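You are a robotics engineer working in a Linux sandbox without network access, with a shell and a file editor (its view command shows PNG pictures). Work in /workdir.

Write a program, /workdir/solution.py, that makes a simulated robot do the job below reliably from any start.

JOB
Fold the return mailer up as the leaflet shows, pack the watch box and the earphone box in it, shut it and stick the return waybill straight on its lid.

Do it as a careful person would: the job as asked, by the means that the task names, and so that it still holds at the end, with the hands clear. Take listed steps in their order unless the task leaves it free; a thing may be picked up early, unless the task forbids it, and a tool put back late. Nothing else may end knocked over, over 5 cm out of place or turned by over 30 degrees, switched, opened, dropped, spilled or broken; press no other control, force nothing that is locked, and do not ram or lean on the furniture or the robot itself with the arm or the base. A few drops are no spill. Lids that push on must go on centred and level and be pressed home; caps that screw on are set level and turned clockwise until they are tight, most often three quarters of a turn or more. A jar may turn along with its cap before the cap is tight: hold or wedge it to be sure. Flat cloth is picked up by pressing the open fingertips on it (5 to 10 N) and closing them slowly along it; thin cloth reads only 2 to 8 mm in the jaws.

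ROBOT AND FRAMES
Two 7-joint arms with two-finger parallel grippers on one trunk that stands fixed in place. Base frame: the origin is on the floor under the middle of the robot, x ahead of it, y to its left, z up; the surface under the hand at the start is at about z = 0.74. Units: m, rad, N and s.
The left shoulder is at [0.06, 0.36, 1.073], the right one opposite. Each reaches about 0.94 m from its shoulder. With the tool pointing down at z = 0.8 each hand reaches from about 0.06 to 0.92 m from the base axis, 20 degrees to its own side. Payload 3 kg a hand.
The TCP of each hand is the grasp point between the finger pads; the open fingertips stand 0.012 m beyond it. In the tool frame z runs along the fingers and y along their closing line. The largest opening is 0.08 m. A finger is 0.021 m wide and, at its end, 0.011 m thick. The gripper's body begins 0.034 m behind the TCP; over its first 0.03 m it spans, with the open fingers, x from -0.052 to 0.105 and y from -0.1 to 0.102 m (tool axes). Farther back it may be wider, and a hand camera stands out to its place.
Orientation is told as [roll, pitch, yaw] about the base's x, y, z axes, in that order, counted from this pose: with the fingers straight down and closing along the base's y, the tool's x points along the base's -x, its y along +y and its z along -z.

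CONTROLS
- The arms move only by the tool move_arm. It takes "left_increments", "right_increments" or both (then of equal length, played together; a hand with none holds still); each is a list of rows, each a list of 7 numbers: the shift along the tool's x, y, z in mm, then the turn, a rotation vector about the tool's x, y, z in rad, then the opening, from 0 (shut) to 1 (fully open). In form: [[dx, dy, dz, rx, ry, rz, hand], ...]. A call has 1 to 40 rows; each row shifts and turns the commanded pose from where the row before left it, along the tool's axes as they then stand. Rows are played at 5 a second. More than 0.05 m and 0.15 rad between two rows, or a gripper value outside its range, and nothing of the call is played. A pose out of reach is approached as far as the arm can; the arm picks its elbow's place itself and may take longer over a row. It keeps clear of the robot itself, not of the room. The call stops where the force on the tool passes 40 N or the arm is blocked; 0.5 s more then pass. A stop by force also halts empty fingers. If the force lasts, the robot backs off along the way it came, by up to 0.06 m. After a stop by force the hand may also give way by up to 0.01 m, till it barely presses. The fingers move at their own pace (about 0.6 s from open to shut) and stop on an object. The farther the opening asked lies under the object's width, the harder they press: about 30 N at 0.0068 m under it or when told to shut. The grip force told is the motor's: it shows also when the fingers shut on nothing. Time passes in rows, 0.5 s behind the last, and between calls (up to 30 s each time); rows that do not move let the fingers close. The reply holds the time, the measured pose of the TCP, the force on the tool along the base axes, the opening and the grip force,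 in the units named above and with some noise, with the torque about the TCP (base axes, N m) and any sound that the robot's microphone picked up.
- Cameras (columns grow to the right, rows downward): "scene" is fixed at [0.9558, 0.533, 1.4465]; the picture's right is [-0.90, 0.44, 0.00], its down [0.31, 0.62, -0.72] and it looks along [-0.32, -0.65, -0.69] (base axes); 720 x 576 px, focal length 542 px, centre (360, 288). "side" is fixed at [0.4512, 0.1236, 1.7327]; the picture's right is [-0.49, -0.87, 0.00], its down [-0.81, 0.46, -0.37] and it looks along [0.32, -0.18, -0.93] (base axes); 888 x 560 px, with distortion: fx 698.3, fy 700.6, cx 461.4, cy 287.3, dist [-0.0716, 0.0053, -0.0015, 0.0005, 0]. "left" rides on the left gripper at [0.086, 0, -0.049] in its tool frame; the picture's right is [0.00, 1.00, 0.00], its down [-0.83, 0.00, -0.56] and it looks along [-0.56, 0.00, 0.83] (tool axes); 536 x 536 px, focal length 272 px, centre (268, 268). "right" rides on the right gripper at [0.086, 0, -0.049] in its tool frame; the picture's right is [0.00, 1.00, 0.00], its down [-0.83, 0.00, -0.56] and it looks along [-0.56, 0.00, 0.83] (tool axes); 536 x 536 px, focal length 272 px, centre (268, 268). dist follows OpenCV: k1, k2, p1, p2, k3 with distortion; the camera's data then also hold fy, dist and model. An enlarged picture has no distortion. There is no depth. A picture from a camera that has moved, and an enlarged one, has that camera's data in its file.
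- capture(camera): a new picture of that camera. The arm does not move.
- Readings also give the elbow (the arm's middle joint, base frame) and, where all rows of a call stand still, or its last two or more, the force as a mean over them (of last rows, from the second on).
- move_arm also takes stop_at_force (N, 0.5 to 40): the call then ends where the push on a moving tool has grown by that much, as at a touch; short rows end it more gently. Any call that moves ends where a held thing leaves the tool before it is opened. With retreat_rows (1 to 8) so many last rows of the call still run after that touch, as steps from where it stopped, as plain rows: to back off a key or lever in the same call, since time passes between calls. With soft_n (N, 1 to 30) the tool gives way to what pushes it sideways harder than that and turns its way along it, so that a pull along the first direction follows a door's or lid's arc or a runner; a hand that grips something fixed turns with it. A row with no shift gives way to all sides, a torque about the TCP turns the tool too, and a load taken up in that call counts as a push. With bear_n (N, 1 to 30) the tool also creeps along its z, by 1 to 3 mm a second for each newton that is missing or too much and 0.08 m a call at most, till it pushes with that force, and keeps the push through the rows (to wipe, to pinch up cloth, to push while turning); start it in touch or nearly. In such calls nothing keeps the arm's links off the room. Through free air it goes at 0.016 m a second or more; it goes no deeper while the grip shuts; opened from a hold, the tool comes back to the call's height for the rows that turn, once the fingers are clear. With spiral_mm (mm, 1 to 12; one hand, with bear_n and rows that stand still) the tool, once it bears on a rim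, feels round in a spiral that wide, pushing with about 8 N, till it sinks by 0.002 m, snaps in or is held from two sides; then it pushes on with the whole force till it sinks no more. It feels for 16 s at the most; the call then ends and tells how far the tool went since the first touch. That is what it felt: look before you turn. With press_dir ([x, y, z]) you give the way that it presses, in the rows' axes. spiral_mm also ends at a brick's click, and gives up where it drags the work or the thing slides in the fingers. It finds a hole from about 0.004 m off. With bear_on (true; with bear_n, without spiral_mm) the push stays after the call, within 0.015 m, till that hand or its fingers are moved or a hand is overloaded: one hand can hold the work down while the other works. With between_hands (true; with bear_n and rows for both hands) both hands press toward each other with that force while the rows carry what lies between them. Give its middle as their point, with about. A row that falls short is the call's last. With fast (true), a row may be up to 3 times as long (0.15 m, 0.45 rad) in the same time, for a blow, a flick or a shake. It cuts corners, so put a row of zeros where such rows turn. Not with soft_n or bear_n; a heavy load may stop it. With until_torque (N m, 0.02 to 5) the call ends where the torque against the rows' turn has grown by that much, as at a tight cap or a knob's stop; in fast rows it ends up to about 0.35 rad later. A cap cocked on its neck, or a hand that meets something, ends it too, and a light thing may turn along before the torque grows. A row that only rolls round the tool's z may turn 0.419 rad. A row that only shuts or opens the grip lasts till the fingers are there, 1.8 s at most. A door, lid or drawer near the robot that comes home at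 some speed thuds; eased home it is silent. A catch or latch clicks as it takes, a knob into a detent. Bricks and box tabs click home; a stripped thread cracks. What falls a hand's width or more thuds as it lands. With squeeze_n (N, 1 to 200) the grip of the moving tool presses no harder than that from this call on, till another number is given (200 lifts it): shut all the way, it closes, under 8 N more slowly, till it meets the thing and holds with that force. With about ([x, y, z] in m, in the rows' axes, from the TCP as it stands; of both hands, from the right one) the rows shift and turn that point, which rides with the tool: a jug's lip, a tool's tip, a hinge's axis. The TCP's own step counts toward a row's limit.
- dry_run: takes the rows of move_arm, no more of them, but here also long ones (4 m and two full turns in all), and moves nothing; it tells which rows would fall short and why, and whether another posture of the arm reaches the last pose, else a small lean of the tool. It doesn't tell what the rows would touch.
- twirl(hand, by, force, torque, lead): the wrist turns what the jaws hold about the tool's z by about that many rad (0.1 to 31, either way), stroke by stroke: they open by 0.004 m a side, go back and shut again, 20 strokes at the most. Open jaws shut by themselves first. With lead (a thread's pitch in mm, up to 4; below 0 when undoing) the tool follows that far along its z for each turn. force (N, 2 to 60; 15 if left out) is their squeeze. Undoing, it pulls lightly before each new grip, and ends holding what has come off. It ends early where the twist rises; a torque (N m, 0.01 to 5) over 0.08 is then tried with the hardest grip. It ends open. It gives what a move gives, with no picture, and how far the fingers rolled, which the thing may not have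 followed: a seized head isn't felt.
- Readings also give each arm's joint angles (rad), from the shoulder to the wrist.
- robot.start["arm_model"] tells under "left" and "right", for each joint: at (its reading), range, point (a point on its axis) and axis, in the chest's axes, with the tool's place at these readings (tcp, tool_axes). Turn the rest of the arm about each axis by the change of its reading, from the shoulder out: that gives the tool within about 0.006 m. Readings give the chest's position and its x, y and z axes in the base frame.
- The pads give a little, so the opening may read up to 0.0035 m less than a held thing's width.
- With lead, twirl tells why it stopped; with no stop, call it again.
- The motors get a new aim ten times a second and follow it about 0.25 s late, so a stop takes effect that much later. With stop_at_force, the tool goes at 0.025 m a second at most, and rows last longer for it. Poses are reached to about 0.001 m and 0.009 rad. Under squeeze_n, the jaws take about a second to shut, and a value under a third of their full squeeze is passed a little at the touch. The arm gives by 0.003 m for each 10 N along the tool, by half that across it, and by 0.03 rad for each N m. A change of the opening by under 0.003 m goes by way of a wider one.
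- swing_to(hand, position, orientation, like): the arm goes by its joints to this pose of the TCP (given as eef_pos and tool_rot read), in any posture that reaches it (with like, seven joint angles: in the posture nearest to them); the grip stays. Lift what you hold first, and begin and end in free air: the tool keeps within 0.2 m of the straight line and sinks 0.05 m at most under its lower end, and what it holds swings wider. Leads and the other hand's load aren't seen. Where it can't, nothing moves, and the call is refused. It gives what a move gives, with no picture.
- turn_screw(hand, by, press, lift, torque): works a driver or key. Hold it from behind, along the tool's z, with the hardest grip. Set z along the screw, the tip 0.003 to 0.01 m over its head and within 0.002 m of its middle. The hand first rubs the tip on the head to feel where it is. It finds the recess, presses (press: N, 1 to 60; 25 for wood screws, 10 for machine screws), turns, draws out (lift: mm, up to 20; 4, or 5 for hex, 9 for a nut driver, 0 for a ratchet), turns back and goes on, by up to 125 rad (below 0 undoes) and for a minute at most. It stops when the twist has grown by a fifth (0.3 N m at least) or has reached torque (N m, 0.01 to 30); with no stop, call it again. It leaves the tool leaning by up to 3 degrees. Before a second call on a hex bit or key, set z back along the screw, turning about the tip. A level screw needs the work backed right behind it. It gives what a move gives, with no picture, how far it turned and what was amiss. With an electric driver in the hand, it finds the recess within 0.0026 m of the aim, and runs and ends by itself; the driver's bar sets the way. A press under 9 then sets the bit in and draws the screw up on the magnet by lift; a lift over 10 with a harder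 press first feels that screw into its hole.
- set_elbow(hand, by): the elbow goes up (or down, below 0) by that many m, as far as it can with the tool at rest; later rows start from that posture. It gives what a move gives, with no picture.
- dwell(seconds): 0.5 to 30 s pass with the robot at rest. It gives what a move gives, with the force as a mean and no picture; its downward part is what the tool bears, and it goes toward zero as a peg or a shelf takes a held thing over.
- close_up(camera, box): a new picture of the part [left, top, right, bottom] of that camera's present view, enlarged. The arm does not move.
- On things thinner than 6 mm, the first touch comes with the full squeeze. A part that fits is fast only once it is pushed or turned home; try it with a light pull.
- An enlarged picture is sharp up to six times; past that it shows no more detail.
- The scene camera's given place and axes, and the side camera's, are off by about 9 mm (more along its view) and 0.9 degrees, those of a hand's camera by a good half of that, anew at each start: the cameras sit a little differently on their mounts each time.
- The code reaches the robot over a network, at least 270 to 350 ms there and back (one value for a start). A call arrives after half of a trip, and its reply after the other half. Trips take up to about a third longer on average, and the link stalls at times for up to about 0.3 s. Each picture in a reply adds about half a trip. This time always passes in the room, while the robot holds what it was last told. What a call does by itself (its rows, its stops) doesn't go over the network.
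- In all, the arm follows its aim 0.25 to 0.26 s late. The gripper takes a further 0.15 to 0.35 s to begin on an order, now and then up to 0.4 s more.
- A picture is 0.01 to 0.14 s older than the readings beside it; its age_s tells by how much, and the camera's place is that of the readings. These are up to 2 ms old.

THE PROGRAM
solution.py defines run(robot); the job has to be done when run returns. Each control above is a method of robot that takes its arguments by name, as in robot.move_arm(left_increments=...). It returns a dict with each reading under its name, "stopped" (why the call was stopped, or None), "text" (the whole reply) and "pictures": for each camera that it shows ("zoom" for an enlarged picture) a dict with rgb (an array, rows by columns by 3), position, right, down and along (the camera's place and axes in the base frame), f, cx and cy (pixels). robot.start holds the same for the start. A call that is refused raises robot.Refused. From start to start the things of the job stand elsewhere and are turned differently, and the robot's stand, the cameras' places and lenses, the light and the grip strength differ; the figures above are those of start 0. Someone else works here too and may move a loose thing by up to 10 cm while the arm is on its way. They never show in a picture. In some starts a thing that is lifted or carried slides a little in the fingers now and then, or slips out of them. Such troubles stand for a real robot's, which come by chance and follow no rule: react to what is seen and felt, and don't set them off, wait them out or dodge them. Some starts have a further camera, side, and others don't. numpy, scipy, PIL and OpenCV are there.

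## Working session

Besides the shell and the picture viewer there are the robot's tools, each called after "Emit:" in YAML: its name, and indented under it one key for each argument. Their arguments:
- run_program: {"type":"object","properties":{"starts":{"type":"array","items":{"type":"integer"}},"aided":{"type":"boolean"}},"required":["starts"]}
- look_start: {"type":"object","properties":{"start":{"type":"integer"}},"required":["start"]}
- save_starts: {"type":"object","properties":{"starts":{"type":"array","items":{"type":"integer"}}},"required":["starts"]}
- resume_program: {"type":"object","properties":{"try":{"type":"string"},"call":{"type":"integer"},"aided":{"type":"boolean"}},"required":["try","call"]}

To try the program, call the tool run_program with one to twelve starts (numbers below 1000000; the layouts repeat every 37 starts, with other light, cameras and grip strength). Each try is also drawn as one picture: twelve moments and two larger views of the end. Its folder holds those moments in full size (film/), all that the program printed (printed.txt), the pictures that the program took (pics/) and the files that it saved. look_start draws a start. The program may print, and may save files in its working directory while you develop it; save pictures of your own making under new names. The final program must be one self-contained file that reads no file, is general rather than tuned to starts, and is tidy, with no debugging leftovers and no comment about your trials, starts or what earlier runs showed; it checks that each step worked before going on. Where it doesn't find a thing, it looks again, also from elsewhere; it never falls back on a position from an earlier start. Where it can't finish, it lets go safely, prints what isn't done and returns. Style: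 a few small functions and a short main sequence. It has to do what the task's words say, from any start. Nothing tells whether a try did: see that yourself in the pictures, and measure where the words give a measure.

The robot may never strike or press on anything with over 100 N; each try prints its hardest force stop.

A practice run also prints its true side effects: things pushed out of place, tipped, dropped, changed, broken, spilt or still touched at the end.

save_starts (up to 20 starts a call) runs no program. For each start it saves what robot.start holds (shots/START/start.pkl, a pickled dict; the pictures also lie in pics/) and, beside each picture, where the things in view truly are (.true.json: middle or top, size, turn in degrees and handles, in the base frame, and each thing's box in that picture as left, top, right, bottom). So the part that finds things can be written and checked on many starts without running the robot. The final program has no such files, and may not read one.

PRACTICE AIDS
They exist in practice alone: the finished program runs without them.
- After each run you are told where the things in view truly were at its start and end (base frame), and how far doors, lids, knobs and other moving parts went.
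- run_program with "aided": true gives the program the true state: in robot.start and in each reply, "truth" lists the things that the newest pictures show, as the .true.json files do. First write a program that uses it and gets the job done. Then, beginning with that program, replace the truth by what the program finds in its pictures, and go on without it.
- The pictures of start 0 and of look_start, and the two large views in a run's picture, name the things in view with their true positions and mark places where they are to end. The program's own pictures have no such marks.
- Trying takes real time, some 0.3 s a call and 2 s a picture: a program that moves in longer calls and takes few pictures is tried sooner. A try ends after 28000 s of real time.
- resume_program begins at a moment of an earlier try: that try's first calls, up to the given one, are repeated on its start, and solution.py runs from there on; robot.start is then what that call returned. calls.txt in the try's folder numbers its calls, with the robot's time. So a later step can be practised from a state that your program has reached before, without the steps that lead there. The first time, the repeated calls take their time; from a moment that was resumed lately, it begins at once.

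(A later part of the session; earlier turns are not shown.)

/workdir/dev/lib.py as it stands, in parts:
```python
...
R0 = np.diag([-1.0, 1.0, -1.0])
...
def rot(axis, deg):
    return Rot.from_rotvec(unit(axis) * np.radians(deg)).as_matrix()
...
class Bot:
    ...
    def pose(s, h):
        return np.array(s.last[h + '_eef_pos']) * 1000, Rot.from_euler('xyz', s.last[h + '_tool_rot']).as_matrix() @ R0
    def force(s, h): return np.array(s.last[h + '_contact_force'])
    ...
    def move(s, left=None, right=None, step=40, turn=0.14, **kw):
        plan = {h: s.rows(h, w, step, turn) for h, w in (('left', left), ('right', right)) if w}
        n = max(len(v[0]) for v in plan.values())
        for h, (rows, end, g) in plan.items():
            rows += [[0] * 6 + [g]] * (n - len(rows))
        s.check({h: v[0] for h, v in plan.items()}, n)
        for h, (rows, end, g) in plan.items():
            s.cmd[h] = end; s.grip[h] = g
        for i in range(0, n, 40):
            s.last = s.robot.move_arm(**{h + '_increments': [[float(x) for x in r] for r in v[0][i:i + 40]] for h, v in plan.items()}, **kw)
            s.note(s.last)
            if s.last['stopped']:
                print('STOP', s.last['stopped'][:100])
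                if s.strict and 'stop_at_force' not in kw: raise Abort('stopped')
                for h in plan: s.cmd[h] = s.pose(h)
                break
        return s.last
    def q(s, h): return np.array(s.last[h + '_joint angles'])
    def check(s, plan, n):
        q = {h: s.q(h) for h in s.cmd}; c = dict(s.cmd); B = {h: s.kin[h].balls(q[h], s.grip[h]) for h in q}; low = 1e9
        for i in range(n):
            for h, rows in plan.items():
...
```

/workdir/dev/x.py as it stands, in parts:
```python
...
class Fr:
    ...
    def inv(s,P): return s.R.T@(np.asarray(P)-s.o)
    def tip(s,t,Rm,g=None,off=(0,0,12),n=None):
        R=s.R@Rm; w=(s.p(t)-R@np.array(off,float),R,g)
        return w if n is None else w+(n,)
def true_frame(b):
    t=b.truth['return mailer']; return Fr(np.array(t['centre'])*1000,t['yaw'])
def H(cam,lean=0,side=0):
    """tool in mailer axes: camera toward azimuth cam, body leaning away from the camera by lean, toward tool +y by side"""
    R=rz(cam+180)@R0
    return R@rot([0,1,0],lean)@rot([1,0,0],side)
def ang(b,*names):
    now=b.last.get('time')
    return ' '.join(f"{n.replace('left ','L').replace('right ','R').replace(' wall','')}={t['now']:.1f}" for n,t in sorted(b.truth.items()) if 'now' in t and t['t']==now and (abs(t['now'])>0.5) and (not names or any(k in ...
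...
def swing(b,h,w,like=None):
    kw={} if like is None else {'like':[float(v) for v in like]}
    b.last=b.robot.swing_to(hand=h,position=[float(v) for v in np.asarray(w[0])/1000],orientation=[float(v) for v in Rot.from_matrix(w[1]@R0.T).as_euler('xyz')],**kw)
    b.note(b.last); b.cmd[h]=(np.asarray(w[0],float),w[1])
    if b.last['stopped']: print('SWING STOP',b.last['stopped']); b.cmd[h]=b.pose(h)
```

```bash
cd /workdir; cat dev/kin.py dev/tail.py dev/mk dev/e3.py dev/off.py
```

```text
def skew_rot(a, t):
    K = np.array([[0, -a[2], a[1]], [a[2], 0, -a[0]], [-a[1], a[0], 0]])
    return np.eye(3) + np.sin(t) * K + (1 - np.cos(t)) * K @ K
def rotvec(R):
    return cv2.Rodrigues(R)[0].ravel()
class Kin:
    def __init__(s, start, h):
        m = start['arm_model'][h]; C = np.array(start['chest axes']).T; c = np.array(start['chest position']) * 1000
        s.q0 = np.array(m['at']); s.lim = np.array(m['range']); s.h = h
        s.P = np.array(m['point']) @ C.T * 1000 + c; s.A = np.array([unit(a) for a in m['axis']]) @ C.T
        s.tcp = C @ m['tcp'] * 1000 + c; X = np.array(m['tool_axes']) @ C.T; s.R = tool(X[2], X[0])
        s.inward = -1 if h == 'left' else 1
    def fk(s, q):
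        R, t, P, A = np.eye(3), np.zeros(3), [], []
        for p, a, d in zip(s.P, s.A, q - s.q0):
            P.append(R @ p + t); A.append(R @ a); Q = skew_rot(a, d)
            t = t + R @ (p - Q @ p); R = R @ Q
        return R @ s.tcp + t, R @ s.R, np.array(P), np.array(A)
    def step(s, q, p, R, n=4, pull=0.0):
        for _ in range(n):
            tp, tR, P, A = s.fk(q)
            e = np.r_[(p - tp) / 1000, 0.3 * rotvec(R @ tR.T)]
            J = np.vstack([np.cross(A, (tp - P) / 1000).T, 0.3 * A.T])
            G = J.T @ np.linalg.inv(J @ J.T + 1e-4 * np.eye(6)); dq = G @ e
            q = np.clip(q + dq * min(1, 0.3 / (np.abs(dq).max() + 1e-9)), s.lim[:, 0], s.lim[:, 1])
        tp, tR, _, _ = s.fk(q)
        return q, np.linalg.norm(p - tp) + 300 * np.linalg.norm(rotvec(R @ tR.T))
    def exact(s, p, R, swivel):
        """postures for this pose with the elbow swung outward by swivel degrees"""
        best = None
        return best
    def balls(s, q, g=1.0):
        tp, R, P, A = s.fk(q); out = [(tp + R @ b[:3], b[3]) for b in hand_balls(g)]
        w, a6 = P[5], A[5] * s.inward; a5 = A[4] * np.sign(A[4] @ (w - P[3])); z = R[:, 2]
        for d in (125, 160, 200, 245): out.append((tp - z * d, 47))
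        out += [(w - a6 * 5, 54), (w + a6 * 55, 54), (w + (tp - z * 207 - w) / 2, 48)]
        for d, o, r in ((15, 78, 47), (55, 94, 40), (95, 94, 38), (135, 82, 36), (175, 55, 45), (215, 15, 60), (260, 0, 60)):
            out.append((w - a5 * d + a6 * o, r))
        out += [(P[3], 75), ((P[3] + w - a5 * 260) / 2, 68), (P[2], 65), ((P[2] + P[1]) / 2, 65)]
        return np.array([np.r_[c, r] for c, r in out])
def hand_balls(g):
    o = []
    for sg in (-1, 1):
        o += [(x, sg * (40 * g + 5.5), z, 6) for x in (-4, 4) for z in (6, -2)]
        o += [(0, sg * (40 * g + 13), -14, 9), (0, sg * (40 * g + 17), -27, 11), (0, sg * 62, -125, 32)]
    o += [(0, y, -55, 22) for y in np.linspace(-80, 80, 9)] + [(0, y, -78, 28) for y in np.linspace(-76, 76, 7)]
    o += [(-38, y, z, 15) for y in (-6, 6) for z in (-52, -75)] + [(92, 0, -57, 20), (70, 0, -72, 9), (50, 0, -86, 9)]
    return np.array(o, float)
def gap(a, b):
    return (np.linalg.norm(a[:, None, :3] - b[None, :, :3], axis=2) - a[:, None, 3] - b[None, :, 3]).min()

def run(robot):
    try: main(robot)
    except Abort as e: print('ABORT',e)
#!/bin/bash
cd /workdir; cat dev/lib.py dev/x.py dev/kin.py $(for f in "$@"; do echo dev/$f.py; done) dev/tail.py > solution.py; python3 -c "import solution"
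def main(robot):
    b=Bot(robot); M=true_frame(b)
    RL=H(-90,0)
    def rep(t): print(t,'L',M.R.T@b.force('left'),'R',M.R.T@b.force('right'),ang(b,'front','outer'),M.inv(np.array(b.truth['return mailer']['centre'])*1000),b.truth['return mailer']['tilt'])
    RL=H(0); RR=H(180-360)
    RL=H(-45); RR=H(-135)
    RL=H(-10); RR=H(-170)
    def both(F,y,z,n=None,**k): b.move(left=[F.tip((-170,y,z),RL,0,n=n)],right=[F.tip((170,y,z),RR,0,n=n)],**k)
    both(M,80,150); both(M,80,10); both(M,76,0.9,8)
    N=Fr([400,-30],-90)
    both(N,71,0.9,step=6); rep('drag'); print(b.truth['return mailer'])
    both(N,80,150)
    b.move(right=[([450,-330,1000],R0,0)])
    M=true_frame(b)
    RL=H(-90,35); off=(-9,0,12)
    b.move(left=[M.tip((-35,-35,100),RL,1,off)]); b.move(left=[M.tip((-35,-35,12),RL,1,off)]); b.move(left=[M.tip((-35,-35,-3.5),RL,1,off,n=14)]); rep('hold')
    RR=H(90,50)
    swing(b,'right',M.tip((80,-160,60),RR),[0.7,0.3,0.3,2.7,-2.0,0.9,-0.2]); rep('a'); print(b.last['right_joint angles'])
    b.move(right=[M.tip((70,-150,-35),RR,0)]); rep('b')
    def at(a):
        d=np.array([0,-np.cos(np.radians(a)),np.sin(np.radians(a))]); n=np.array([0,-d[2],d[1]])
        e=np.array([70,-61.5,1.5])+63*d+1.5*n
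        f=np.radians(max(a,40))
        return M.tip(e-17*np.array([0,-np.cos(f),np.sin(f)]),RR,0,(9,0,12))
    b.move(right=[at(-5)],step=10); rep('c')
    prev=0
    for top in (20,45,70,90,110):
        b.move(right=[at(a) for a in range(prev,top+1,5)]+[(None,None,None,2)],step=5); rep(top)
        b.move(right=[at(a) for a in range(top,max(top-70,-10)-1,-10)]+[(None,None,None,4)],step=10); rep('back')
        prev=max(top-70,0)
    robot.dwell(seconds=20); b.move(right=[(None,None,None,1)]); rep('later')
    zoom(b,'scene',M.p(0,0,30),150)
exec(open('/workdir/dev/lib.py').read()); exec(open('/workdir/dev/x.py').read()); exec(open('/workdir/dev/kin.py').read())
import pickle
np.set_printoptions(precision=2)
st=pickle.load(open('/workdir/shots/17/start.pkl','rb'))
K={h:Kin(st,h) for h in('left','right')}
def track(h,q,way,v=False):
    k=K[h]; p,R,_,_=k.fk(q); worst=0
    for w in way:
        P,Q=w[0],w[1]
        r=rotvec(R.T@Q); n=int(max(np.linalg.norm(P-p)/20,np.linalg.norm(r)/.07))+1
        for i in range(1,n+1): q,e=k.step(q,p+(P-p)*i/n,R@Rot.from_rotvec(r*i/n).as_matrix(),3); worst=max(worst,e)
        p,R=np.array(P,float),Q
        if v: print(h,q,round(e,1))
    return q,worst
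def reach(h,M,t,cam,lean=0,side=0):
    c0=-90-(M.yaw+90)
    way=[M.tip((t[0],t[1],t[2]+150),H(c0+(cam-c0)*f)) for f in (0.33,0.67,1)]+[M.tip(t,H(cam,lean,side))]
    q,e=track(h,K[h].q0,way); k=K[h]
    return q,e,np.minimum(q-k.lim[:,0],k.lim[:,1]-q).min()
```

```bash
cd /workdir; ls start0/pics pics shots/17 shots/17/pics runs/018_start17 runs/018_start17/*/ runs/004_start0/*/; cat runs/018_start17/printed.txt
```

```text
pics:

runs/004_start0/film/:
00_0s.png
01_0s.png
02_0s.png
03_6s.png
04_6s.png
05_6s.png
06_6s.png
07_6s.png
08_6s.png
09_6s.png
10_6s.png
11_6s.png

runs/004_start0/pics/:
000_left.json
000_left.png
000_right.json
000_right.png
000_scene.json
000_scene.png
000_side.json
000_side.png
001_zoom.json
001_zoom.png
002_zoom.json
002_zoom.png
003_zoom.json
003_zoom.png
004_zoom.json
004_zoom.png
005_zoom.json
005_zoom.png
006_zoom.json
006_zoom.png
007_zoom.json
007_zoom.png
008_zoom.json
008_zoom.png
009_zoom.json
009_zoom.png
010_zoom.json
010_zoom.png

runs/018_start17:
calls.txt
film
film.png
pics
printed.txt
solution.py

runs/018_start17/film/:
00_0s.png
01_8s.png
02_14s.png
03_21s.png
04_26s.png
05_32s.png
06_44s.png
07_54s.png
08_65s.png
09_75s.png
10_99s.png
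11_100s.png

runs/018_start17/pics/:
000_left.json
000_left.png
000_right.json
000_right.png
000_scene.json
000_scene.png
000_side.json
000_side.png
036_zoom.json
036_zoom.png

shots/17:
pics
start.pkl

shots/17/pics:
000_left.json
000_left.png
000_left.true.json
000_right.json
000_right.png
000_right.true.json
000_scene.json
000_scene.png
000_scene.true.json
000_side.json
000_side.png
000_side.true.json

start0/pics:
000_left.json
000_left.png
000_right.json
000_right.png
000_scene.json
000_scene.png
000_side.json
000_side.png
drag L [-3.2  0.3 -0.1] R [ 2.8  0.8 -0.5]  [-25.5 -96.1   1. ] 0
{'name': 'return mailer', 'centre': [0.398, -0.032, 0.741], 'size': [0.206, 0.123, 0.003], 'yaw': -91.0, 'tilt': 0, 'foot_top_z': [0.74, 0.743], 't': 12.6}
hold L [-3.9 -2.7 17.6] R [0.7 0.2 0.6]  [0. 0. 1.] 0
a L [-2.9 -2.9 17.3] R [-0.3  0.3 -0.7]  [0. 0. 1.] 0
[0.838, 0.117, 0.44, 2.92, -1.772, 0.894, -0.159]
b L [-2.4 -4.1 17.4] R [ 0.4 -1.2 -0.6]  [0. 1. 1.] 0
c L [-3.5 -2.  17.7] R [ 0.1  0.4 -0.5]  [0. 1. 1.] 0
20 L [-3.4 -2.7 17.5] R [-0.6 -0.1  0. ]  [0. 1. 1.] 0
back L [-2.3 -3.2 17.3] R [-0.1  0.8 -0.1]  [0. 1. 1.] 0
45 L [-3.  -2.9 17. ] R [ 0.1  0.3 -0.3]  [0. 1. 1.] 0
back L [-3.7 -2.6 18.5] R [-0.5 -0.6  0.1]  [0. 1. 1.] 0
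70 L [-3.6 -2.8 18.2] R [0.2 0.1 0.1]  [0. 1. 1.] 0
back L [-3.1 -2.2 18.6] R [-0.  -0.1  0.6]  [0. 1. 1.] 0
90 L [-2.7 -3.3 18. ] R [-0.5  0.1  0.6]  [0. 1. 1.] 0
back L [-3.1 -2.8 18.1] R [0.3 0.9 0.8]  [0. 1. 1.] 0
110 L [-0.5  2.  15. ] R [ -2.  -10.3   5.5]  [0. 1. 1.] 0
back L [-1.9 -2.1 17.8] R [0.2 0.4 0.6]  [0. 1. 1.] 0
later L [-2.5 -0.9 18. ] R [-0.  -0.1  0.5]  [0. 1. 1.] 0
```

View /workdir/start0/pics/000_scene.png

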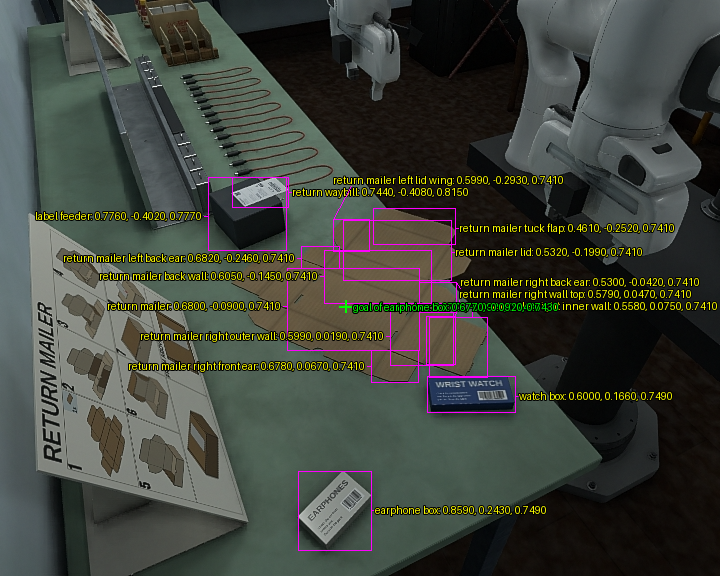

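```bash
cd /workdir; cat dev/mont.py; python3 dev/mont.py 4 480 runs/004_start0/pics/00[1-9]_zoom.png runs/004_start0/pics/010_zoom.png; cat runs/018_start17/calls.txt | head -50
```

```text
import sys
from PIL import Image, ImageDraw
def mont(files,cols,w,out='/tmp/m.png'):
    ims=[Image.open(f).convert('RGB') for f in files]
    h=max(int(i.size[1]*w/i.size[0]) for i in ims)
    W=Image.new('RGB',(cols*w,h*((len(ims)+cols-1)//cols)))
    for k,(i,f) in enumerate(zip(ims,files)):
        i=i.resize((w,int(i.size[1]*w/i.size[0])),Image.LANCZOS); ImageDraw.Draw(i).text((3,3),f.split('/')[-1],fill='yellow')
        W.paste(i,(k%cols*w,k//cols*h))
    W.save(out)
if __name__=='__main__': mont(sys.argv[3:],int(sys.argv[1]),int(sys.argv[2]))
1 3.2 s move_arm
2 4.9 s move_arm
3 7.5 s move_arm
4 12.6 s move_arm
5 14.3 s move_arm
6 17.3 s move_arm
7 20.4 s move_arm
8 21.9 s move_arm
9 25.7 s move_arm
10 29.0 s swing_to
11 30.3 s move_arm
12 32.0 s move_arm
13 35.3 s move_arm
14 38.4 s move_arm
15 43.8 s move_arm
16 47.5 s move_arm
17 53.8 s move_arm
18 57.9 s move_arm
19 64.8 s move_arm
20 68.6 s move_arm
21 74.6 s move_arm
22 77.9 s move_arm
23 98.8 s dwell
24 99.8 s move_arm
25 100.1 s close_up
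```

View /tmp/m.png

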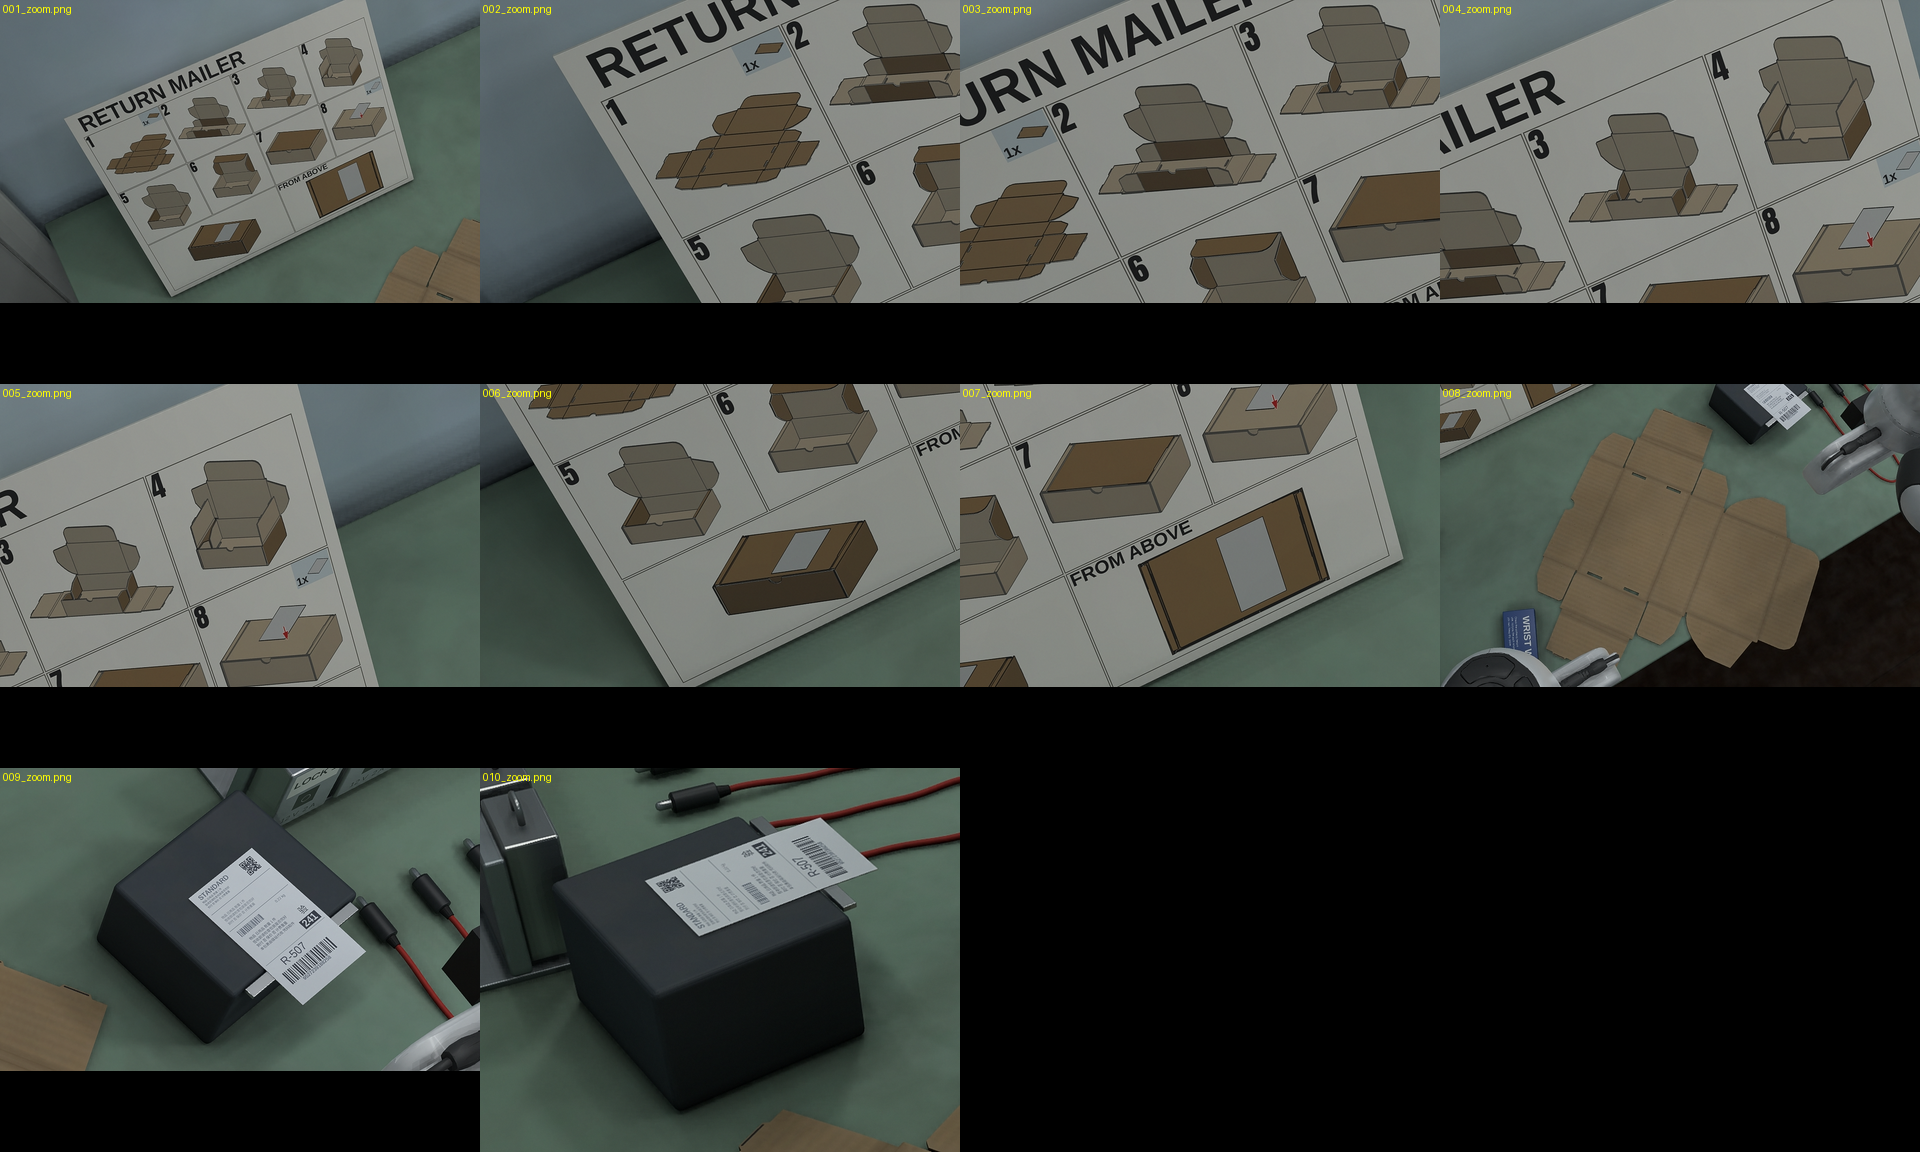

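View /workdir/runs/018_start17/film.png

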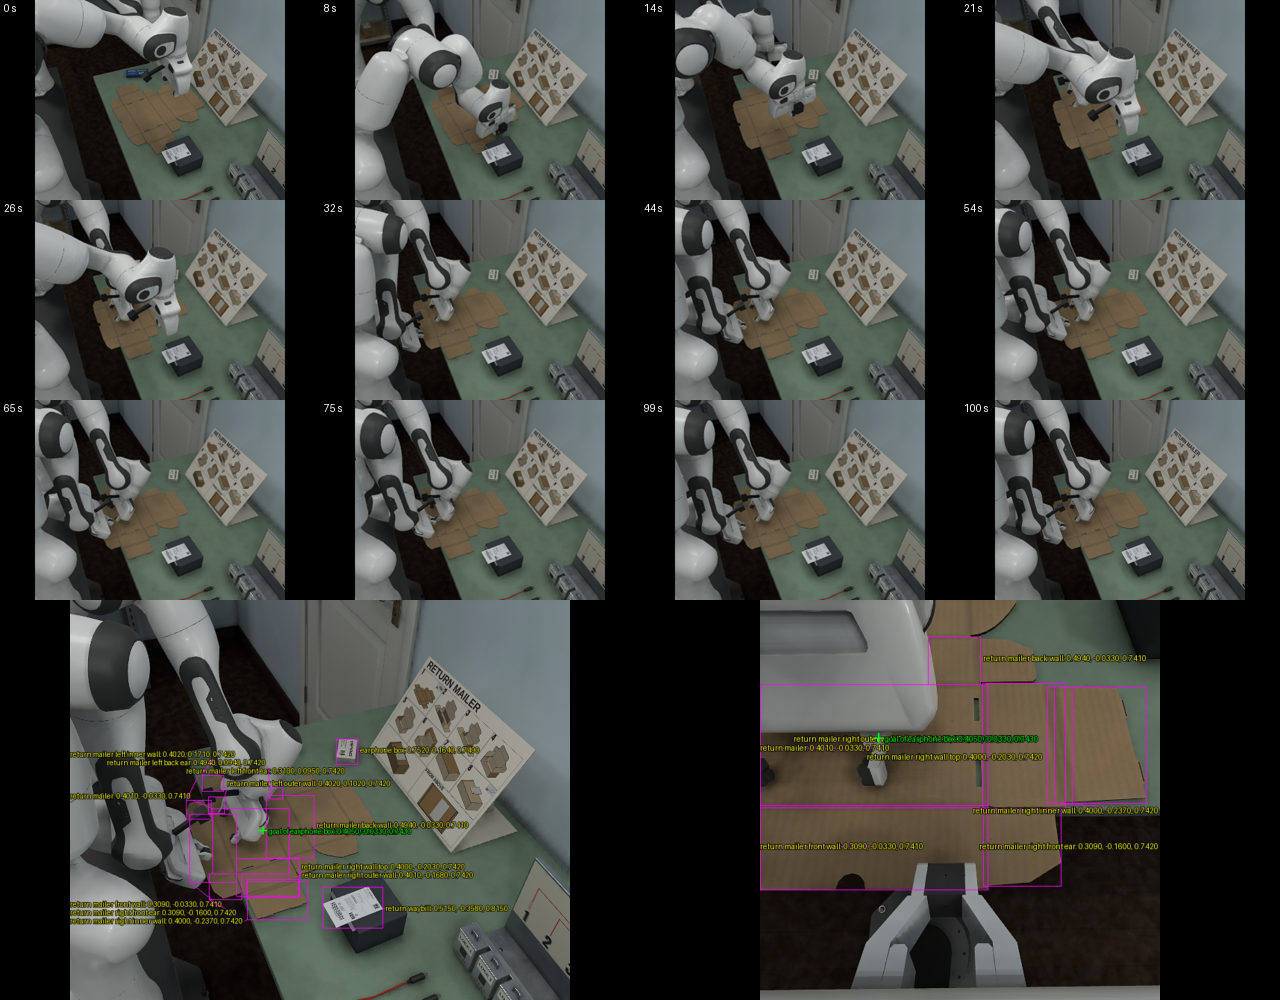

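```bash
cd /workdir; cat > dev/e4.py <<'E'
def main(robot):
    b=Bot(robot); M=true_frame(b)
    def rep(t):
        p,R=b.pose('right'); print(t,'tip',M.inv(p+R@[9,0,12]),'L',M.R.T@b.force('left'),'R',M.R.T@b.force('right'),ang(b,'front','outer'),M.inv(np.array(b.truth['return mailer']['centre'])*1000))
    rep('s'); print(b.truth['front wall'], b.last['right_grip_width']); print(M.R.T@b.pose('right')[1])
    robot.capture(camera='right')
    RR=H(90,50)
    for z in (-12,-8,-4,0,4,8):
        b.move(right=[M.tip((70,-105,z),RR,0,(9,0,12),n=4)]); rep(z)
    robot.capture(camera='right')
E
dev/mk e4
```

```text
(no output)
```

Emit:
resume_program:
  try: "018_start17"
  call: 12
  aided: true

```text
start 17: the program ran to its end; ended at 43 s after 8 calls; force stops 0; side effects: return box is still touched; return box front is still touched; picture: runs/019_start17/film.png
truly, at the start (base frame, m): return mailer middle [0.496, -0.049, 0.741], turned -85.0 degrees; watch box middle [0.57, 0.255, 0.749], turned -16.0 degrees; return mailer inside top [0.5, -0.049, 0.743], turned -85.0 degrees; earphone box middle [0.752, 0.164, 0.749], turned -120.0 degrees; return waybill middle [0.515, -0.358, 0.815], turned -88.0 degrees; return mailer left back ear middle [0.576, 0.086, 0.741], turned to 0.0 degrees (shut 90.0, open 0.0); return mailer left lid wing middle [0.67, 0.083, 0.741], turned to 0.0 degrees (shut 90.0, open 0.0); return mailer left inner wall middle [0.477, 0.154, 0.741], turned to 0.0 degrees (shut 90.0, open 0.0); return mailer left wall top middle [0.48, 0.12, 0.741], turned to 0.0 degrees (shut 90.0, open 0.0); return mailer left outer wall middle [0.484, 0.086, 0.741], turned to 0.0 degrees (shut 90.0, open 0.0); label feeder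 middle [0.547, -0.357, 0.777], turned -88.0 degrees; return mailer right inner wall middle [0.514, -0.252, 0.741], turned to 0.0 degrees (shut 90.0, open 0.0); return mailer right wall top middle [0.511, -0.218, 0.741], turned to 0.0 degrees (shut 90.0, open 0.0); return mailer lid middle [0.68, -0.032, 0.741], turned to -0.0 degrees (shut 90.0, open 0.0); return mailer right outer wall middle [0.508, -0.183, 0.741], turned to 0.0 degrees (shut 90.0, open 0.0); return mailer back wall middle [0.589, -0.04, 0.741], turned to -0.0 degrees (shut 90.0, open 0.0)
truly, at the end (base frame, m): return mailer middle [0.405, -0.033, 0.742], turned -90.0 degrees; watch box middle [0.57, 0.255, 0.749], turned -16.0 degrees; return mailer inside top [0.409, -0.033, 0.744], turned -90.0 degrees; earphone box middle [0.752, 0.164, 0.749], turned -120.0 degrees; return waybill middle [0.515, -0.358, 0.815], turned -88.0 degrees; return mailer right front ear middle [0.314, -0.16, 0.738], turned to 1.5 degrees (shut 90.0, open 0.0); return mailer front wall middle [0.313, -0.033, 0.737], turned to -11.8 degrees (shut 90.0, open 0.0); return mailer left front ear middle [0.313, 0.094, 0.738], turned to 2.1 degrees (shut 90.0, open 0.0); return mailer left outer wall middle [0.405, 0.102, 0.742], turned to 0.1 degrees (shut 90.0, open 0.0); return mailer right outer wall middle [0.405, -0.168, 0.743], turned to 0.2 degrees (shut 90.0, open 0.0); return mailer back wall middle [0.498, -0.032, 0.742], turned to 0.7 degrees (shut 90.0, open 0.0); return mailer left wall top middle [0.405, 0.137, 0.742], turned to 0.2 degrees (shut 90.0, open 0.0); return mailer right wall top middle [0.406, -0.203, 0.743], turned to 0.5 degrees (shut 90.0, open 0.0); return mailer left back ear middle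 [0.496, 0.095, 0.742], turned to 0.1 degrees (shut 90.0, open 0.0); return mailer left inner wall middle [0.405, 0.171, 0.743], turned to 0.3 degrees (shut 90.0, open 0.0); return mailer right inner wall middle [0.406, -0.237, 0.743], turned to 0.5 degrees (shut 90.0, open 0.0)
truly, parts that move: return mailer left back ear turns from 90 (shut) to 0 (open) degrees: 0 at the start, 0 to 0.1 on the way, 0.1 at the end; return mailer left lid wing turns from 90 (shut) to 0 (open) degrees: 0 at the start, -0.1 to 0 on the way, -0.1 at the end; return mailer left inner wall turns from 90 (shut) to 0 (open) degrees: 0 at the start, 0 to 0.3 on the way, 0.3 at the end; return mailer left wall top turns from 90 (shut) to 0 (open) degrees: 0 at the start, 0 to 0.2 on the way, 0.2 at the end; return mailer left outer wall turns from 90 (shut) to 0 (open) degrees: 0 at the start, -0.1 to 0.1 on the way, 0.1 at the end; return mailer right inner wall turns from 90 (shut) to 0 (open) degrees: 0 at the start, 0 to 0.5 on the way, 0.5 at the end; return mailer right wall top turns from 90 (shut) to 0 (open) degrees: 0 at the start, 0 to 0.6 on the way, 0.5 at the end; return mailer lid turns from 90 (shut) to 0 (open) degrees: -0 at the start, -0 to 0.1 on the way, 0.1 at the end
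s tip [  75.  -120.4   20.4] L [-3.5 -3.1 19. ] R [0.3 0.2 0. ]  [0. 0. 1.]
{'name': 'return mailer front wall', 'centre': [0.312, -0.033, 0.741], 'moves': 'turns', 'axis': [0.0, 1.0, 0.0], 'pivot': [0.343, -0.033, 0.741], 'now': -0.1, 'shut_open': [90.0, 0.0], 't': 31.2} 0.0
[[ 0.   1.  -0. ]
 [ 0.6 -0.   0.8]
 [ 0.8 -0.  -0.6]]
-12 tip [  72.1 -110.6  -12.6] L [-5.7 -7.5 29.7] R [  7.4 -13.5   4.5] front=-29.1 Lfront ear=2.0 Rfront ear=1.5 [-0. -1.  3.]
-8 tip [  71.  -110.6   -8.3] L [-5.9 -6.8 27.7] R [  4.4 -13.2   2.4] front=-25.4 Lfront ear=2.0 Rfront ear=1.5 [-0. -1.  3.]
-4 tip [  70.4 -110.6   -5.1] L [-5.3 -6.6 27. ] R [  3.1 -13.3   2.4] front=-22.5 Lfront ear=2.0 Rfront ear=1.5 [-0. -1.  3.]
0 tip [  69.6 -109.9   -0.6] L [-5.3 -5.6 26.8] R [  1.9 -14.4   2.5] front=-19.1 Lfront ear=2.0 Rfront ear=1.5 [0. 0. 3.]
4 tip [  68.8 -105.6    4.2] L [-5.  -4.4 25.5] R [ 0.9 -5.   4.3] front=-16.7 Lfront ear=2.1 Rfront ear=1.5 [0. 0. 3.]
8 tip [  69.1 -104.2    8.4] L [-4.3 -4.9 24.2] R [ 0.3 -2.8  2.7] front=-11.8 Lfront ear=2.1 Rfront ear=1.5 [0. 0. 2.]
```

```bash
cd /workdir; python3 - <<'E'
s=open('dev/lib.py').read()
s=s.replace("""                for h in plan: s.cmd[h] = s.pose(h)
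                break
        return s.last""","""                for h in plan: s.cmd[h] = s.pose(h)
                break
        for h in plan:
            e = np.linalg.norm(s.pose(h)[0] - s.cmd[h][0])
            if e > 6 + 0.35 * np.linalg.norm(s.force(h)):
                print('SHORT', h, round(e), s.last['text'][:400]); s.cmd[h] = s.pose(h)
        return s.last""")
open('dev/lib.py','w').write(s)
E
cat > dev/e4.py <<'E'
def main(robot):
    b=Bot(robot); M=true_frame(b)
    def rep(t):
        p,R=b.pose('right'); print(t,'tip',M.inv(p+R@[9,0,12]),'L',M.R.T@b.force('left'),'R',M.R.T@b.force('right'),ang(b,'front','outer'),M.inv(np.array(b.truth['return mailer']['centre'])*1000))
    RR=H(90,35)
    b.move(right=[M.tip((70,-145,40),RR,0,(9,0,12))]); rep('a')
    b.move(right=[M.tip((70,-135,-25),RR,0,(9,0,12))]); rep('b')
    def at(a):
        d=np.array([0,-np.cos(np.radians(a)),np.sin(np.radians(a))]); n=np.array([0,-d[2],d[1]])
        e=np.array([70,-61.5,1.5])+63*d+1.5*n
        f=np.radians(max(a,55))
        return M.tip(e-17*np.array([0,-np.cos(f),np.sin(f)]),RR,0,(9,0,12))
    b.move(right=[at(-5)],step=10); rep('c')
    prev=0
    for top in (20,45,70,90,110):
        b.move(right=[at(a) for a in range(prev,top+1,5)]+[(None,None,None,2)],step=5); rep(top)
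        b.move(right=[at(a) for a in range(top,max(top-70,-10)-1,-10)]+[(None,None,None,4)],step=10); rep('back')
        prev=max(top-70,0)
    robot.dwell(seconds=20); b.move(right=[(None,None,None,1)]); rep('later')
E
dev/mk e4
```

```text
(no output)
```

Emit:
resume_program:
  try: "018_start17"
  call: 10
  aided: true

```text
start 17: the program ran to its end; ended at 71 s after 11 calls; force stops 0; side effects: return box is still touched; picture: runs/020_start17/film.png
truly, at the start (base frame, m): return mailer middle [0.496, -0.049, 0.741], turned -85.0 degrees; watch box middle [0.57, 0.255, 0.749], turned -16.0 degrees; return mailer inside top [0.5, -0.049, 0.743], turned -85.0 degrees; earphone box middle [0.752, 0.164, 0.749], turned -120.0 degrees; return waybill middle [0.515, -0.358, 0.815], turned -88.0 degrees; return mailer left back ear middle [0.576, 0.086, 0.741], turned to 0.0 degrees (shut 90.0, open 0.0); return mailer left lid wing middle [0.67, 0.083, 0.741], turned to 0.0 degrees (shut 90.0, open 0.0); return mailer left inner wall middle [0.477, 0.154, 0.741], turned to 0.0 degrees (shut 90.0, open 0.0); return mailer left wall top middle [0.48, 0.12, 0.741], turned to 0.0 degrees (shut 90.0, open 0.0); return mailer left outer wall middle [0.484, 0.086, 0.741], turned to 0.0 degrees (shut 90.0, open 0.0); label feeder middle [0.547, -0.357, 0.777], turned -88.0 degrees; return mailer right inner wall middle [0.514, -0.252, 0.741], turned to 0.0 degrees (shut 90.0, open 0.0); return mailer right wall top middle [0.511, -0.218, 0.741], turned to 0.0 degrees (shut 90.0, open 0.0); return mailer lid middle [0.68, -0.032, 0.741], turned to -0.0 degrees (shut 90.0, open 0.0); return mailer right outer wall middle [0.508,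 -0.183, 0.741], turned to 0.0 degrees (shut 90.0, open 0.0); return mailer back wall middle [0.589, -0.04, 0.741], turned to -0.0 degrees (shut 90.0, open 0.0)
truly, at the end (base frame, m): return mailer middle [0.408, -0.033, 0.741], turned -89.0 degrees; watch box middle [0.57, 0.255, 0.749], turned -16.0 degrees; return mailer inside top [0.412, -0.033, 0.743], turned -89.0 degrees; earphone box middle [0.752, 0.164, 0.749], turned -120.0 degrees; return waybill middle [0.515, -0.358, 0.815], turned -88.0 degrees; return mailer front wall middle [0.323, -0.034, 0.762], turned to 41.5 degrees (shut 90.0, open 0.0); return mailer right front ear middle [0.326, -0.162, 0.762], turned to 0.5 degrees (shut 90.0, open 0.0); return mailer left front ear middle [0.321, 0.093, 0.762], turned to 0.0 degrees (shut 90.0, open 0.0); return mailer left outer wall middle [0.405, 0.102, 0.741], turned to 0.0 degrees (shut 90.0, open 0.0); return mailer back wall middle [0.501, -0.031, 0.742], turned to -0.0 degrees (shut 90.0, open 0.0); return mailer left wall top middle [0.405, 0.137, 0.742], turned to 0.2 degrees (shut 90.0, open 0.0); return mailer right outer wall middle [0.41, -0.168, 0.742], turned to 0.1 degrees (shut 90.0, open 0.0); return mailer left back ear middle [0.497, 0.096, 0.742], turned to 0.0 degrees (shut 90.0, open 0.0); return mailer right wall top middle [0.41, -0.203, 0.742], turned to 0.5 degrees (shut 90.0, open 0.0); return mailer left inner wall middle [0.404, 0.171, 0.742], turned to 0.3 degrees (shut 90.0, open 0.0); return mailer right inner wall middle [0.411, -0.237, 0.742], turned to 0.5 degrees (shut 90.0, open 0.0)
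truly, parts that move: return mailer left back ear turns from 90 (shut) to 0 (open) degrees: 0 at the start, 0 to 0 on the way, 0 at the end; return mailer left lid wing turns from 90 (shut) to 0 (open) degrees: 0 at the start, -0.1 to 0 on the way, -0.1 at the end; return mailer left inner wall turns from 90 (shut) to 0 (open) degrees: 0 at the start, 0 to 0.3 on the way, 0.3 at the end; return mailer left wall top turns from 90 (shut) to 0 (open) degrees: 0 at the start, 0 to 0.2 on the way, 0.2 at the end; return mailer left outer wall turns from 90 (shut) to 0 (open) degrees: 0 at the start, -0.1 to 0 on the way, 0 at the end; return mailer right inner wall turns from 90 (shut) to 0 (open) degrees: 0 at the start, 0 to 0.5 on the way, 0.5 at the end; return mailer right wall top turns from 90 (shut) to 0 (open) degrees: 0 at the start, 0 to 0.6 on the way, 0.5 at the end; return mailer lid turns from 90 (shut) to 0 (open) degrees: -0 at the start, -0 to 0.1 on the way, 0.1 at the end
a tip [  69.8 -145.4   40.1] L [-3.4 -3.  18.7] R [-0.4  0.1 -1. ]  [0. 0. 1.]
b tip [  68.9 -134.7  -25.8] L [-1.2 -4.5 18.2] R [0.3 0.2 0. ]  [0. 0. 1.]
c tip [  69.3 -113.6  -20.1] L [-2.9 -3.  18.7] R [-0.3  0.4 -0.4]  [0. 0. 1.]
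20 tip [  71.  -112.2    7.1] L [-2.2 -1.9 17.9] R [ 1.4 -3.2 -3.1] front=20.5 [0. 0. 1.]
back tip [  69.7 -113.5  -25.8] L [-1.4 -1.2 17.3] R [0.3 0.7 0.4] front=6.9 [0. 1. 1.]
45 tip [ 70.1 -98.7  30.7] L [-0.2  1.3 16.1] R [-2.  -3.4 -2.6] front=43.7 [0. 1. 1.]
back tip [  70.2 -113.6  -20. ] L [ 0.1 -0.6 16.3] R [-0.5 -0.1  0. ] front=14.8 [0. 1. 1.]
70 tip [ 70.9 -80.1  43.7] L [-0.5  0.1 17. ] R [ 0.3 -3.7 -2. ] front=67.2 [0. 2. 1.]
back tip [  69.9 -114.3  -13.7] L [-0.1  0.3 16.6] R [ 0.   0.2 -0.9] front=24.5 [0. 2. 1.]
gap -1
90 tip [ 70.  -66.4  46.6] L [ 1.7  3.  14.5] R [ 0.5 -6.9 -2.6] front=82.8 [0. 3. 1.]
gap 4
back tip [  70.3 -112.4    7.2] L [-0.2  1.7 15.9] R [0.1 0.4 0.7] front=41.5 [0. 3. 1.]
gap -11
ABORT arms collide
```

```bash
cd /workdir; cat runs/020_start17/calls.txt | tail -3; cat > dev/e4.py <<'E'
def main(robot):
    b=Bot(robot); M=true_frame(b)
    def rep(t):
        T=b.truth['return mailer']
        print(t,'R',M.R.T@b.force('right'),np.round(M.R.T@b.last['right_torque'],2).tolist(),round(b.last['right_grip_width']*1000,1),ang(b,'front wall','back wall'),M.inv(np.array(T['centre'])*1000),T['yaw'],T['tilt'])
    p,R=b.pose('left'); b.move(left=[(p+[0,0,60],R,1),(p+[50,250,200],R0,1)])
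    p,R=b.pose('right'); b.move(right=[(p+[-20,0,20],R,0),(p+[0,0,120],R,0)])
    def at(a,r=52,g=None,s=0,n=None,tilt=None):
        d=np.array([0,-np.cos(np.radians(a)),np.sin(np.radians(a))]); nn=np.array([0,d[2],-d[1]])
        return M.tip(np.array([40,-61.5,1.5])+r*d+s*nn,rot([1,0,0],90-(a if tilt is None else tilt))@H(0),g,(0,0,0),n)
    swing(b,'right',at(90,160)); print(b.last['right_joint angles']); b.move(right=[at(60,120,1)]); rep('above')
    a=b.truth['front wall']['now']
    b.move(right=[at(a,52,1,tilt=55)],step=20); b.move(right=[at(a,52,0.5,n=3,tilt=55),at(55,52,0,n=6),at(55,n=3)]); rep('pinch')
    a=55
    for top,wait in ((90,0),(90,20),(110,0),(125,0),(125,20)):
        b.move(right=[at(x) for x in np.linspace(a,top,9)]+[(None,None,None,3)]); rep(top)
        if wait: robot.dwell(seconds=wait); b.move(right=[(None,None,None,4)]); rep('waited')
        b.move(right=[at(x) for x in np.linspace(top,top-35,6)]+[(None,None,None,3)]); rep('back35')
        b.move(right=[at(top-35,g=1,n=6)]); rep('open')
        a=b.truth['front wall']['now']; a=max(a,55)
        b.move(right=[at(a,n=3),at(a,g=0,n=6)])
    b.move(right=[at(a,g=1,n=6)]); rep('open'); robot.dwell(seconds=30); b.move(right=[(None,None,None,4)]); rep('waited')
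    b.move(right=[at(a,g=0,n=6)]);
    def up(z):
        w=at(a); return (w[0]+[0,0,z],w[1],0)
    b.move(right=[up(80),(None,None,None,20)]); rep('lifted'); print(ang(b)); print(b.last['text'])
    b.move(right=[up(0),(None,None,1,5)]); b.move(right=[(None,None,1,20)]); print(b.last['text'])
E
dev/mk e4
```

```text
19 59.4 s move_arm
20 66.8 s move_arm
21 70.8 s move_arm
```

Emit:
resume_program:
  try: "020_start17"
  call: 21
  aided: true

```text
start 17: the program ran to its end; ended at 248 s after 37 calls; force stops 0; side effects: none; picture: runs/021_start17/film.png
truly, at the start (base frame, m): return mailer middle [0.496, -0.049, 0.741], turned -85.0 degrees; watch box middle [0.57, 0.255, 0.749], turned -16.0 degrees; return mailer inside top [0.5, -0.049, 0.743], turned -85.0 degrees; earphone box middle [0.752, 0.164, 0.749], turned -120.0 degrees; return waybill middle [0.515, -0.358, 0.815], turned -88.0 degrees; return mailer left back ear middle [0.576, 0.086, 0.741], turned to 0.0 degrees (shut 90.0, open 0.0); return mailer left lid wing middle [0.67, 0.083, 0.741], turned to 0.0 degrees (shut 90.0, open 0.0); return mailer left inner wall middle [0.477, 0.154, 0.741], turned to 0.0 degrees (shut 90.0, open 0.0); return mailer left wall top middle [0.48, 0.12, 0.741], turned to 0.0 degrees (shut 90.0, open 0.0); return mailer left outer wall middle [0.484, 0.086, 0.741], turned to 0.0 degrees (shut 90.0, open 0.0); label feeder middle [0.547, -0.357, 0.777], turned -88.0 degrees; return mailer right inner wall middle [0.514, -0.252, 0.741], turned to 0.0 degrees (shut 90.0, open 0.0); return mailer right wall top middle [0.511, -0.218, 0.741], turned to 0.0 degrees (shut 90.0, open 0.0); return mailer lid middle [0.68, -0.032, 0.741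], turned to -0.0 degrees (shut 90.0, open 0.0); return mailer right outer wall middle [0.508, -0.183, 0.741], turned to 0.0 degrees (shut 90.0, open 0.0); return mailer back wall middle [0.589, -0.04, 0.741], turned to -0.0 degrees (shut 90.0, open 0.0)
truly, at the end (base frame, m): return mailer middle [0.41, -0.033, 0.742], turned -89.0 degrees; watch box middle [0.57, 0.255, 0.749], turned -16.0 degrees; return mailer inside top [0.414, -0.033, 0.743], turned -89.0 degrees; earphone box middle [0.752, 0.164, 0.749], turned -120.0 degrees; return waybill middle [0.515, -0.358, 0.815], turned -88.0 degrees; return mailer front wall middle [0.34, -0.034, 0.771], turned to 72.8 degrees (shut 90.0, open 0.0); return mailer right front ear middle [0.342, -0.162, 0.77], turned to 0.4 degrees (shut 90.0, open 0.0); return mailer right outer wall middle [0.412, -0.168, 0.742], turned to 0.2 degrees (shut 90.0, open 0.0); return mailer right wall top middle [0.413, -0.203, 0.742], turned to 0.4 degrees (shut 90.0, open 0.0); return mailer left front ear middle [0.338, 0.093, 0.77], turned to 0.0 degrees (shut 90.0, open 0.0); return mailer back wall middle [0.504, -0.032, 0.742], turned to -0.0 degrees (shut 90.0, open 0.0); return mailer right inner wall middle [0.413, -0.237, 0.742], turned to 0.4 degrees (shut 90.0, open 0.0); return mailer right back ear middle [0.504, -0.159, 0.742], turned to 0.2 degrees (shut 90.0, open 0.0); return mailer left outer wall middle [0.409, 0.102, 0.742], turned to 0.0 degrees (shut 90.0, open 0.0); return mailer left inner wall middle [0.408, 0.171, 0.742], turned to 0.2 degrees (shut 90.0, open 0.0); return mailer left wall top middle [0.408, 0.137, 0.742], turned to 0.1 degrees (shut 90.0, open 0.0)
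truly, parts that move: return mailer left back ear turns from 90 (shut) to 0 (open) degrees: 0 at the start, 0 to 0 on the way, 0 at the end; return mailer left lid wing turns from 90 (shut) to 0 (open) degrees: 0 at the start, 0 to 0 on the way, 0 at the end; return mailer left inner wall turns from 90 (shut) to 0 (open) degrees: 0 at the start, 0 to 0.3 on the way, 0.2 at the end; return mailer left wall top turns from 90 (shut) to 0 (open) degrees: 0 at the start, 0 to 0.2 on the way, 0.1 at the end; return mailer left outer wall turns from 90 (shut) to 0 (open) degrees: 0 at the start, 0 to 0.2 on the way, 0 at the end; return mailer right inner wall turns from 90 (shut) to 0 (open) degrees: 0 at the start, 0 to 0.5 on the way, 0.4 at the end; return mailer right wall top turns from 90 (shut) to 0 (open) degrees: 0 at the start, 0 to 0.6 on the way, 0.4 at the end; return mailer lid turns from 90 (shut) to 0 (open) degrees: -0 at the start, -0 to 0.2 on the way, 0.1 at the end
07] 2.4 front=124.8 [1. 1. 1.] -89.0 0
back35 R [0.3 0.2 6.6] [0.09, 0.51, 0.03] 2.4 front=89.6 [1. 1. 1.] -89.0 0
open R [-0.2  0.1  0.7] [-0.0, -0.03, -0.03] 80.0 front=66.8 [1. 2. 1.] -89.0 0
125 R [-1.1 -0.5  3. ] [0.04, -0.16, 0.01] 2.4 front=124.5 [1.1 3.  2. ] -89.0 0
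waited R [0.6 0.7 3.3] [0.07, -0.27, -0.06] 2.4 front=124.4 [1.1 3.  2. ] -89.0 0
back35 R [ 1.  -1.4  4.5] [0.03, -0.28, -0.05] 2.4 front=89.5 [1. 2. 2.] -89.0 0
open R [-0.5 -0.4  0.6] [0.05, 0.01, 0.01] 79.8 front=73.5 [1. 2. 2.] -89.0 0
open R [ 0.2  0.4 -0.4] [-0.02, 0.02, -0.02] 80.2 front=73.2 [1. 1. 1.] -89.0 0
waited R [-1.  -0.2 -0.4] [-0.03, -0.01, 0.02] 80.2 front=73.2 [1. 1. 1.] -89.0 0
lifted R [-0.3  0.1  0.3] [-0.02, 0.0, -0.03] 2.7 front=60.8 [ 1. -1. 66.] -89.0 13
front=60.8
time: 239.5
left_eef_pos: [0.4182, 0.2507, 0.9517]
left_tool_rot: [0.0, 0.007, -0.012]
left_contact_force: [-1.2, -0.3, -0.7]
left_mean force: [0.04, 0.03, 0.14]
left_torque: [-0.01, 0.0, 0.02]
left_grip_width: 0.08
left_gripper_force: 0.1
left_joint angles: [0.374, -0.328, -0.082, 2.766, -0.038, 0.71, 0.312]
left_elbow: [0.0408, 0.3738, 1.399]
right_eef_pos: [0.3339, -0.0739, 0.8686]
right_tool_rot: [-0.288, 0.002, 1.589]
right_contact_force: [0.1, 0.3, 0.3]
right_mean force: [0.14, -0.16, -0.33]
right_torque: [0.0, 0.02, -0.03]
right_grip_width: 0.0027
right_gripper_force: 39.5
right_joint angles: [1.229, -0.04, -0.49, 2.787, -0.899, 0.267, 0.005]
right_elbow: [0.1172, -0.3147, 1.3895]
right joints allow a turn about the tool's z of: [2.094, -3.665]
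chest position: [-0.0, -0.0001, 1.073]
chest axes: [[1.0, 0.0, 0.0], [0.0, 1.0, 0.0], [0.0, 0.0, 1.0]]
time: 247.4
left_eef_pos: [0.4181, 0.2508, 0.9518]
left_tool_rot: [0.0, 0.007, -0.012]
left_contact_force: [0.7, -0.1, -0.2]
left_mean force: [-0.04, -0.22, 0.05]
left_torque: [0.03, 0.0, 0.02]
left_grip_width: 0.08
left_gripper_force: 0.1
left_joint angles: [0.374, -0.328, -0.082, 2.766, -0.038, 0.71, 0.312]
left_elbow: [0.0408, 0.3738, 1.399]
right_eef_pos: [0.3347, -0.0732, 0.7914]
right_tool_rot: [-0.292, 0.0, 1.588]
right_contact_force: [-0.9, 0.2, 0.2]
right_mean force: [0.05, 0.1, -0.08]
right_torque: [0.03, -0.01, 0.02]
right_grip_width: 0.08
right_gripper_force: 0.2
right_joint angles: [1.339, 0.326, -0.637, 2.655, -1.293, 0.002, 0.454]
right_elbow: [0.1456, -0.2104, 1.3487]
right joints allow a turn about the tool's z of: [3.665, -4.189]
chest position: [-0.0, -0.0001, 1.073]
chest axes: [[1.0, 0.0, 0.0], [0.0, 1.0, 0.0], [0.0, 0.0, 1.0]]
```

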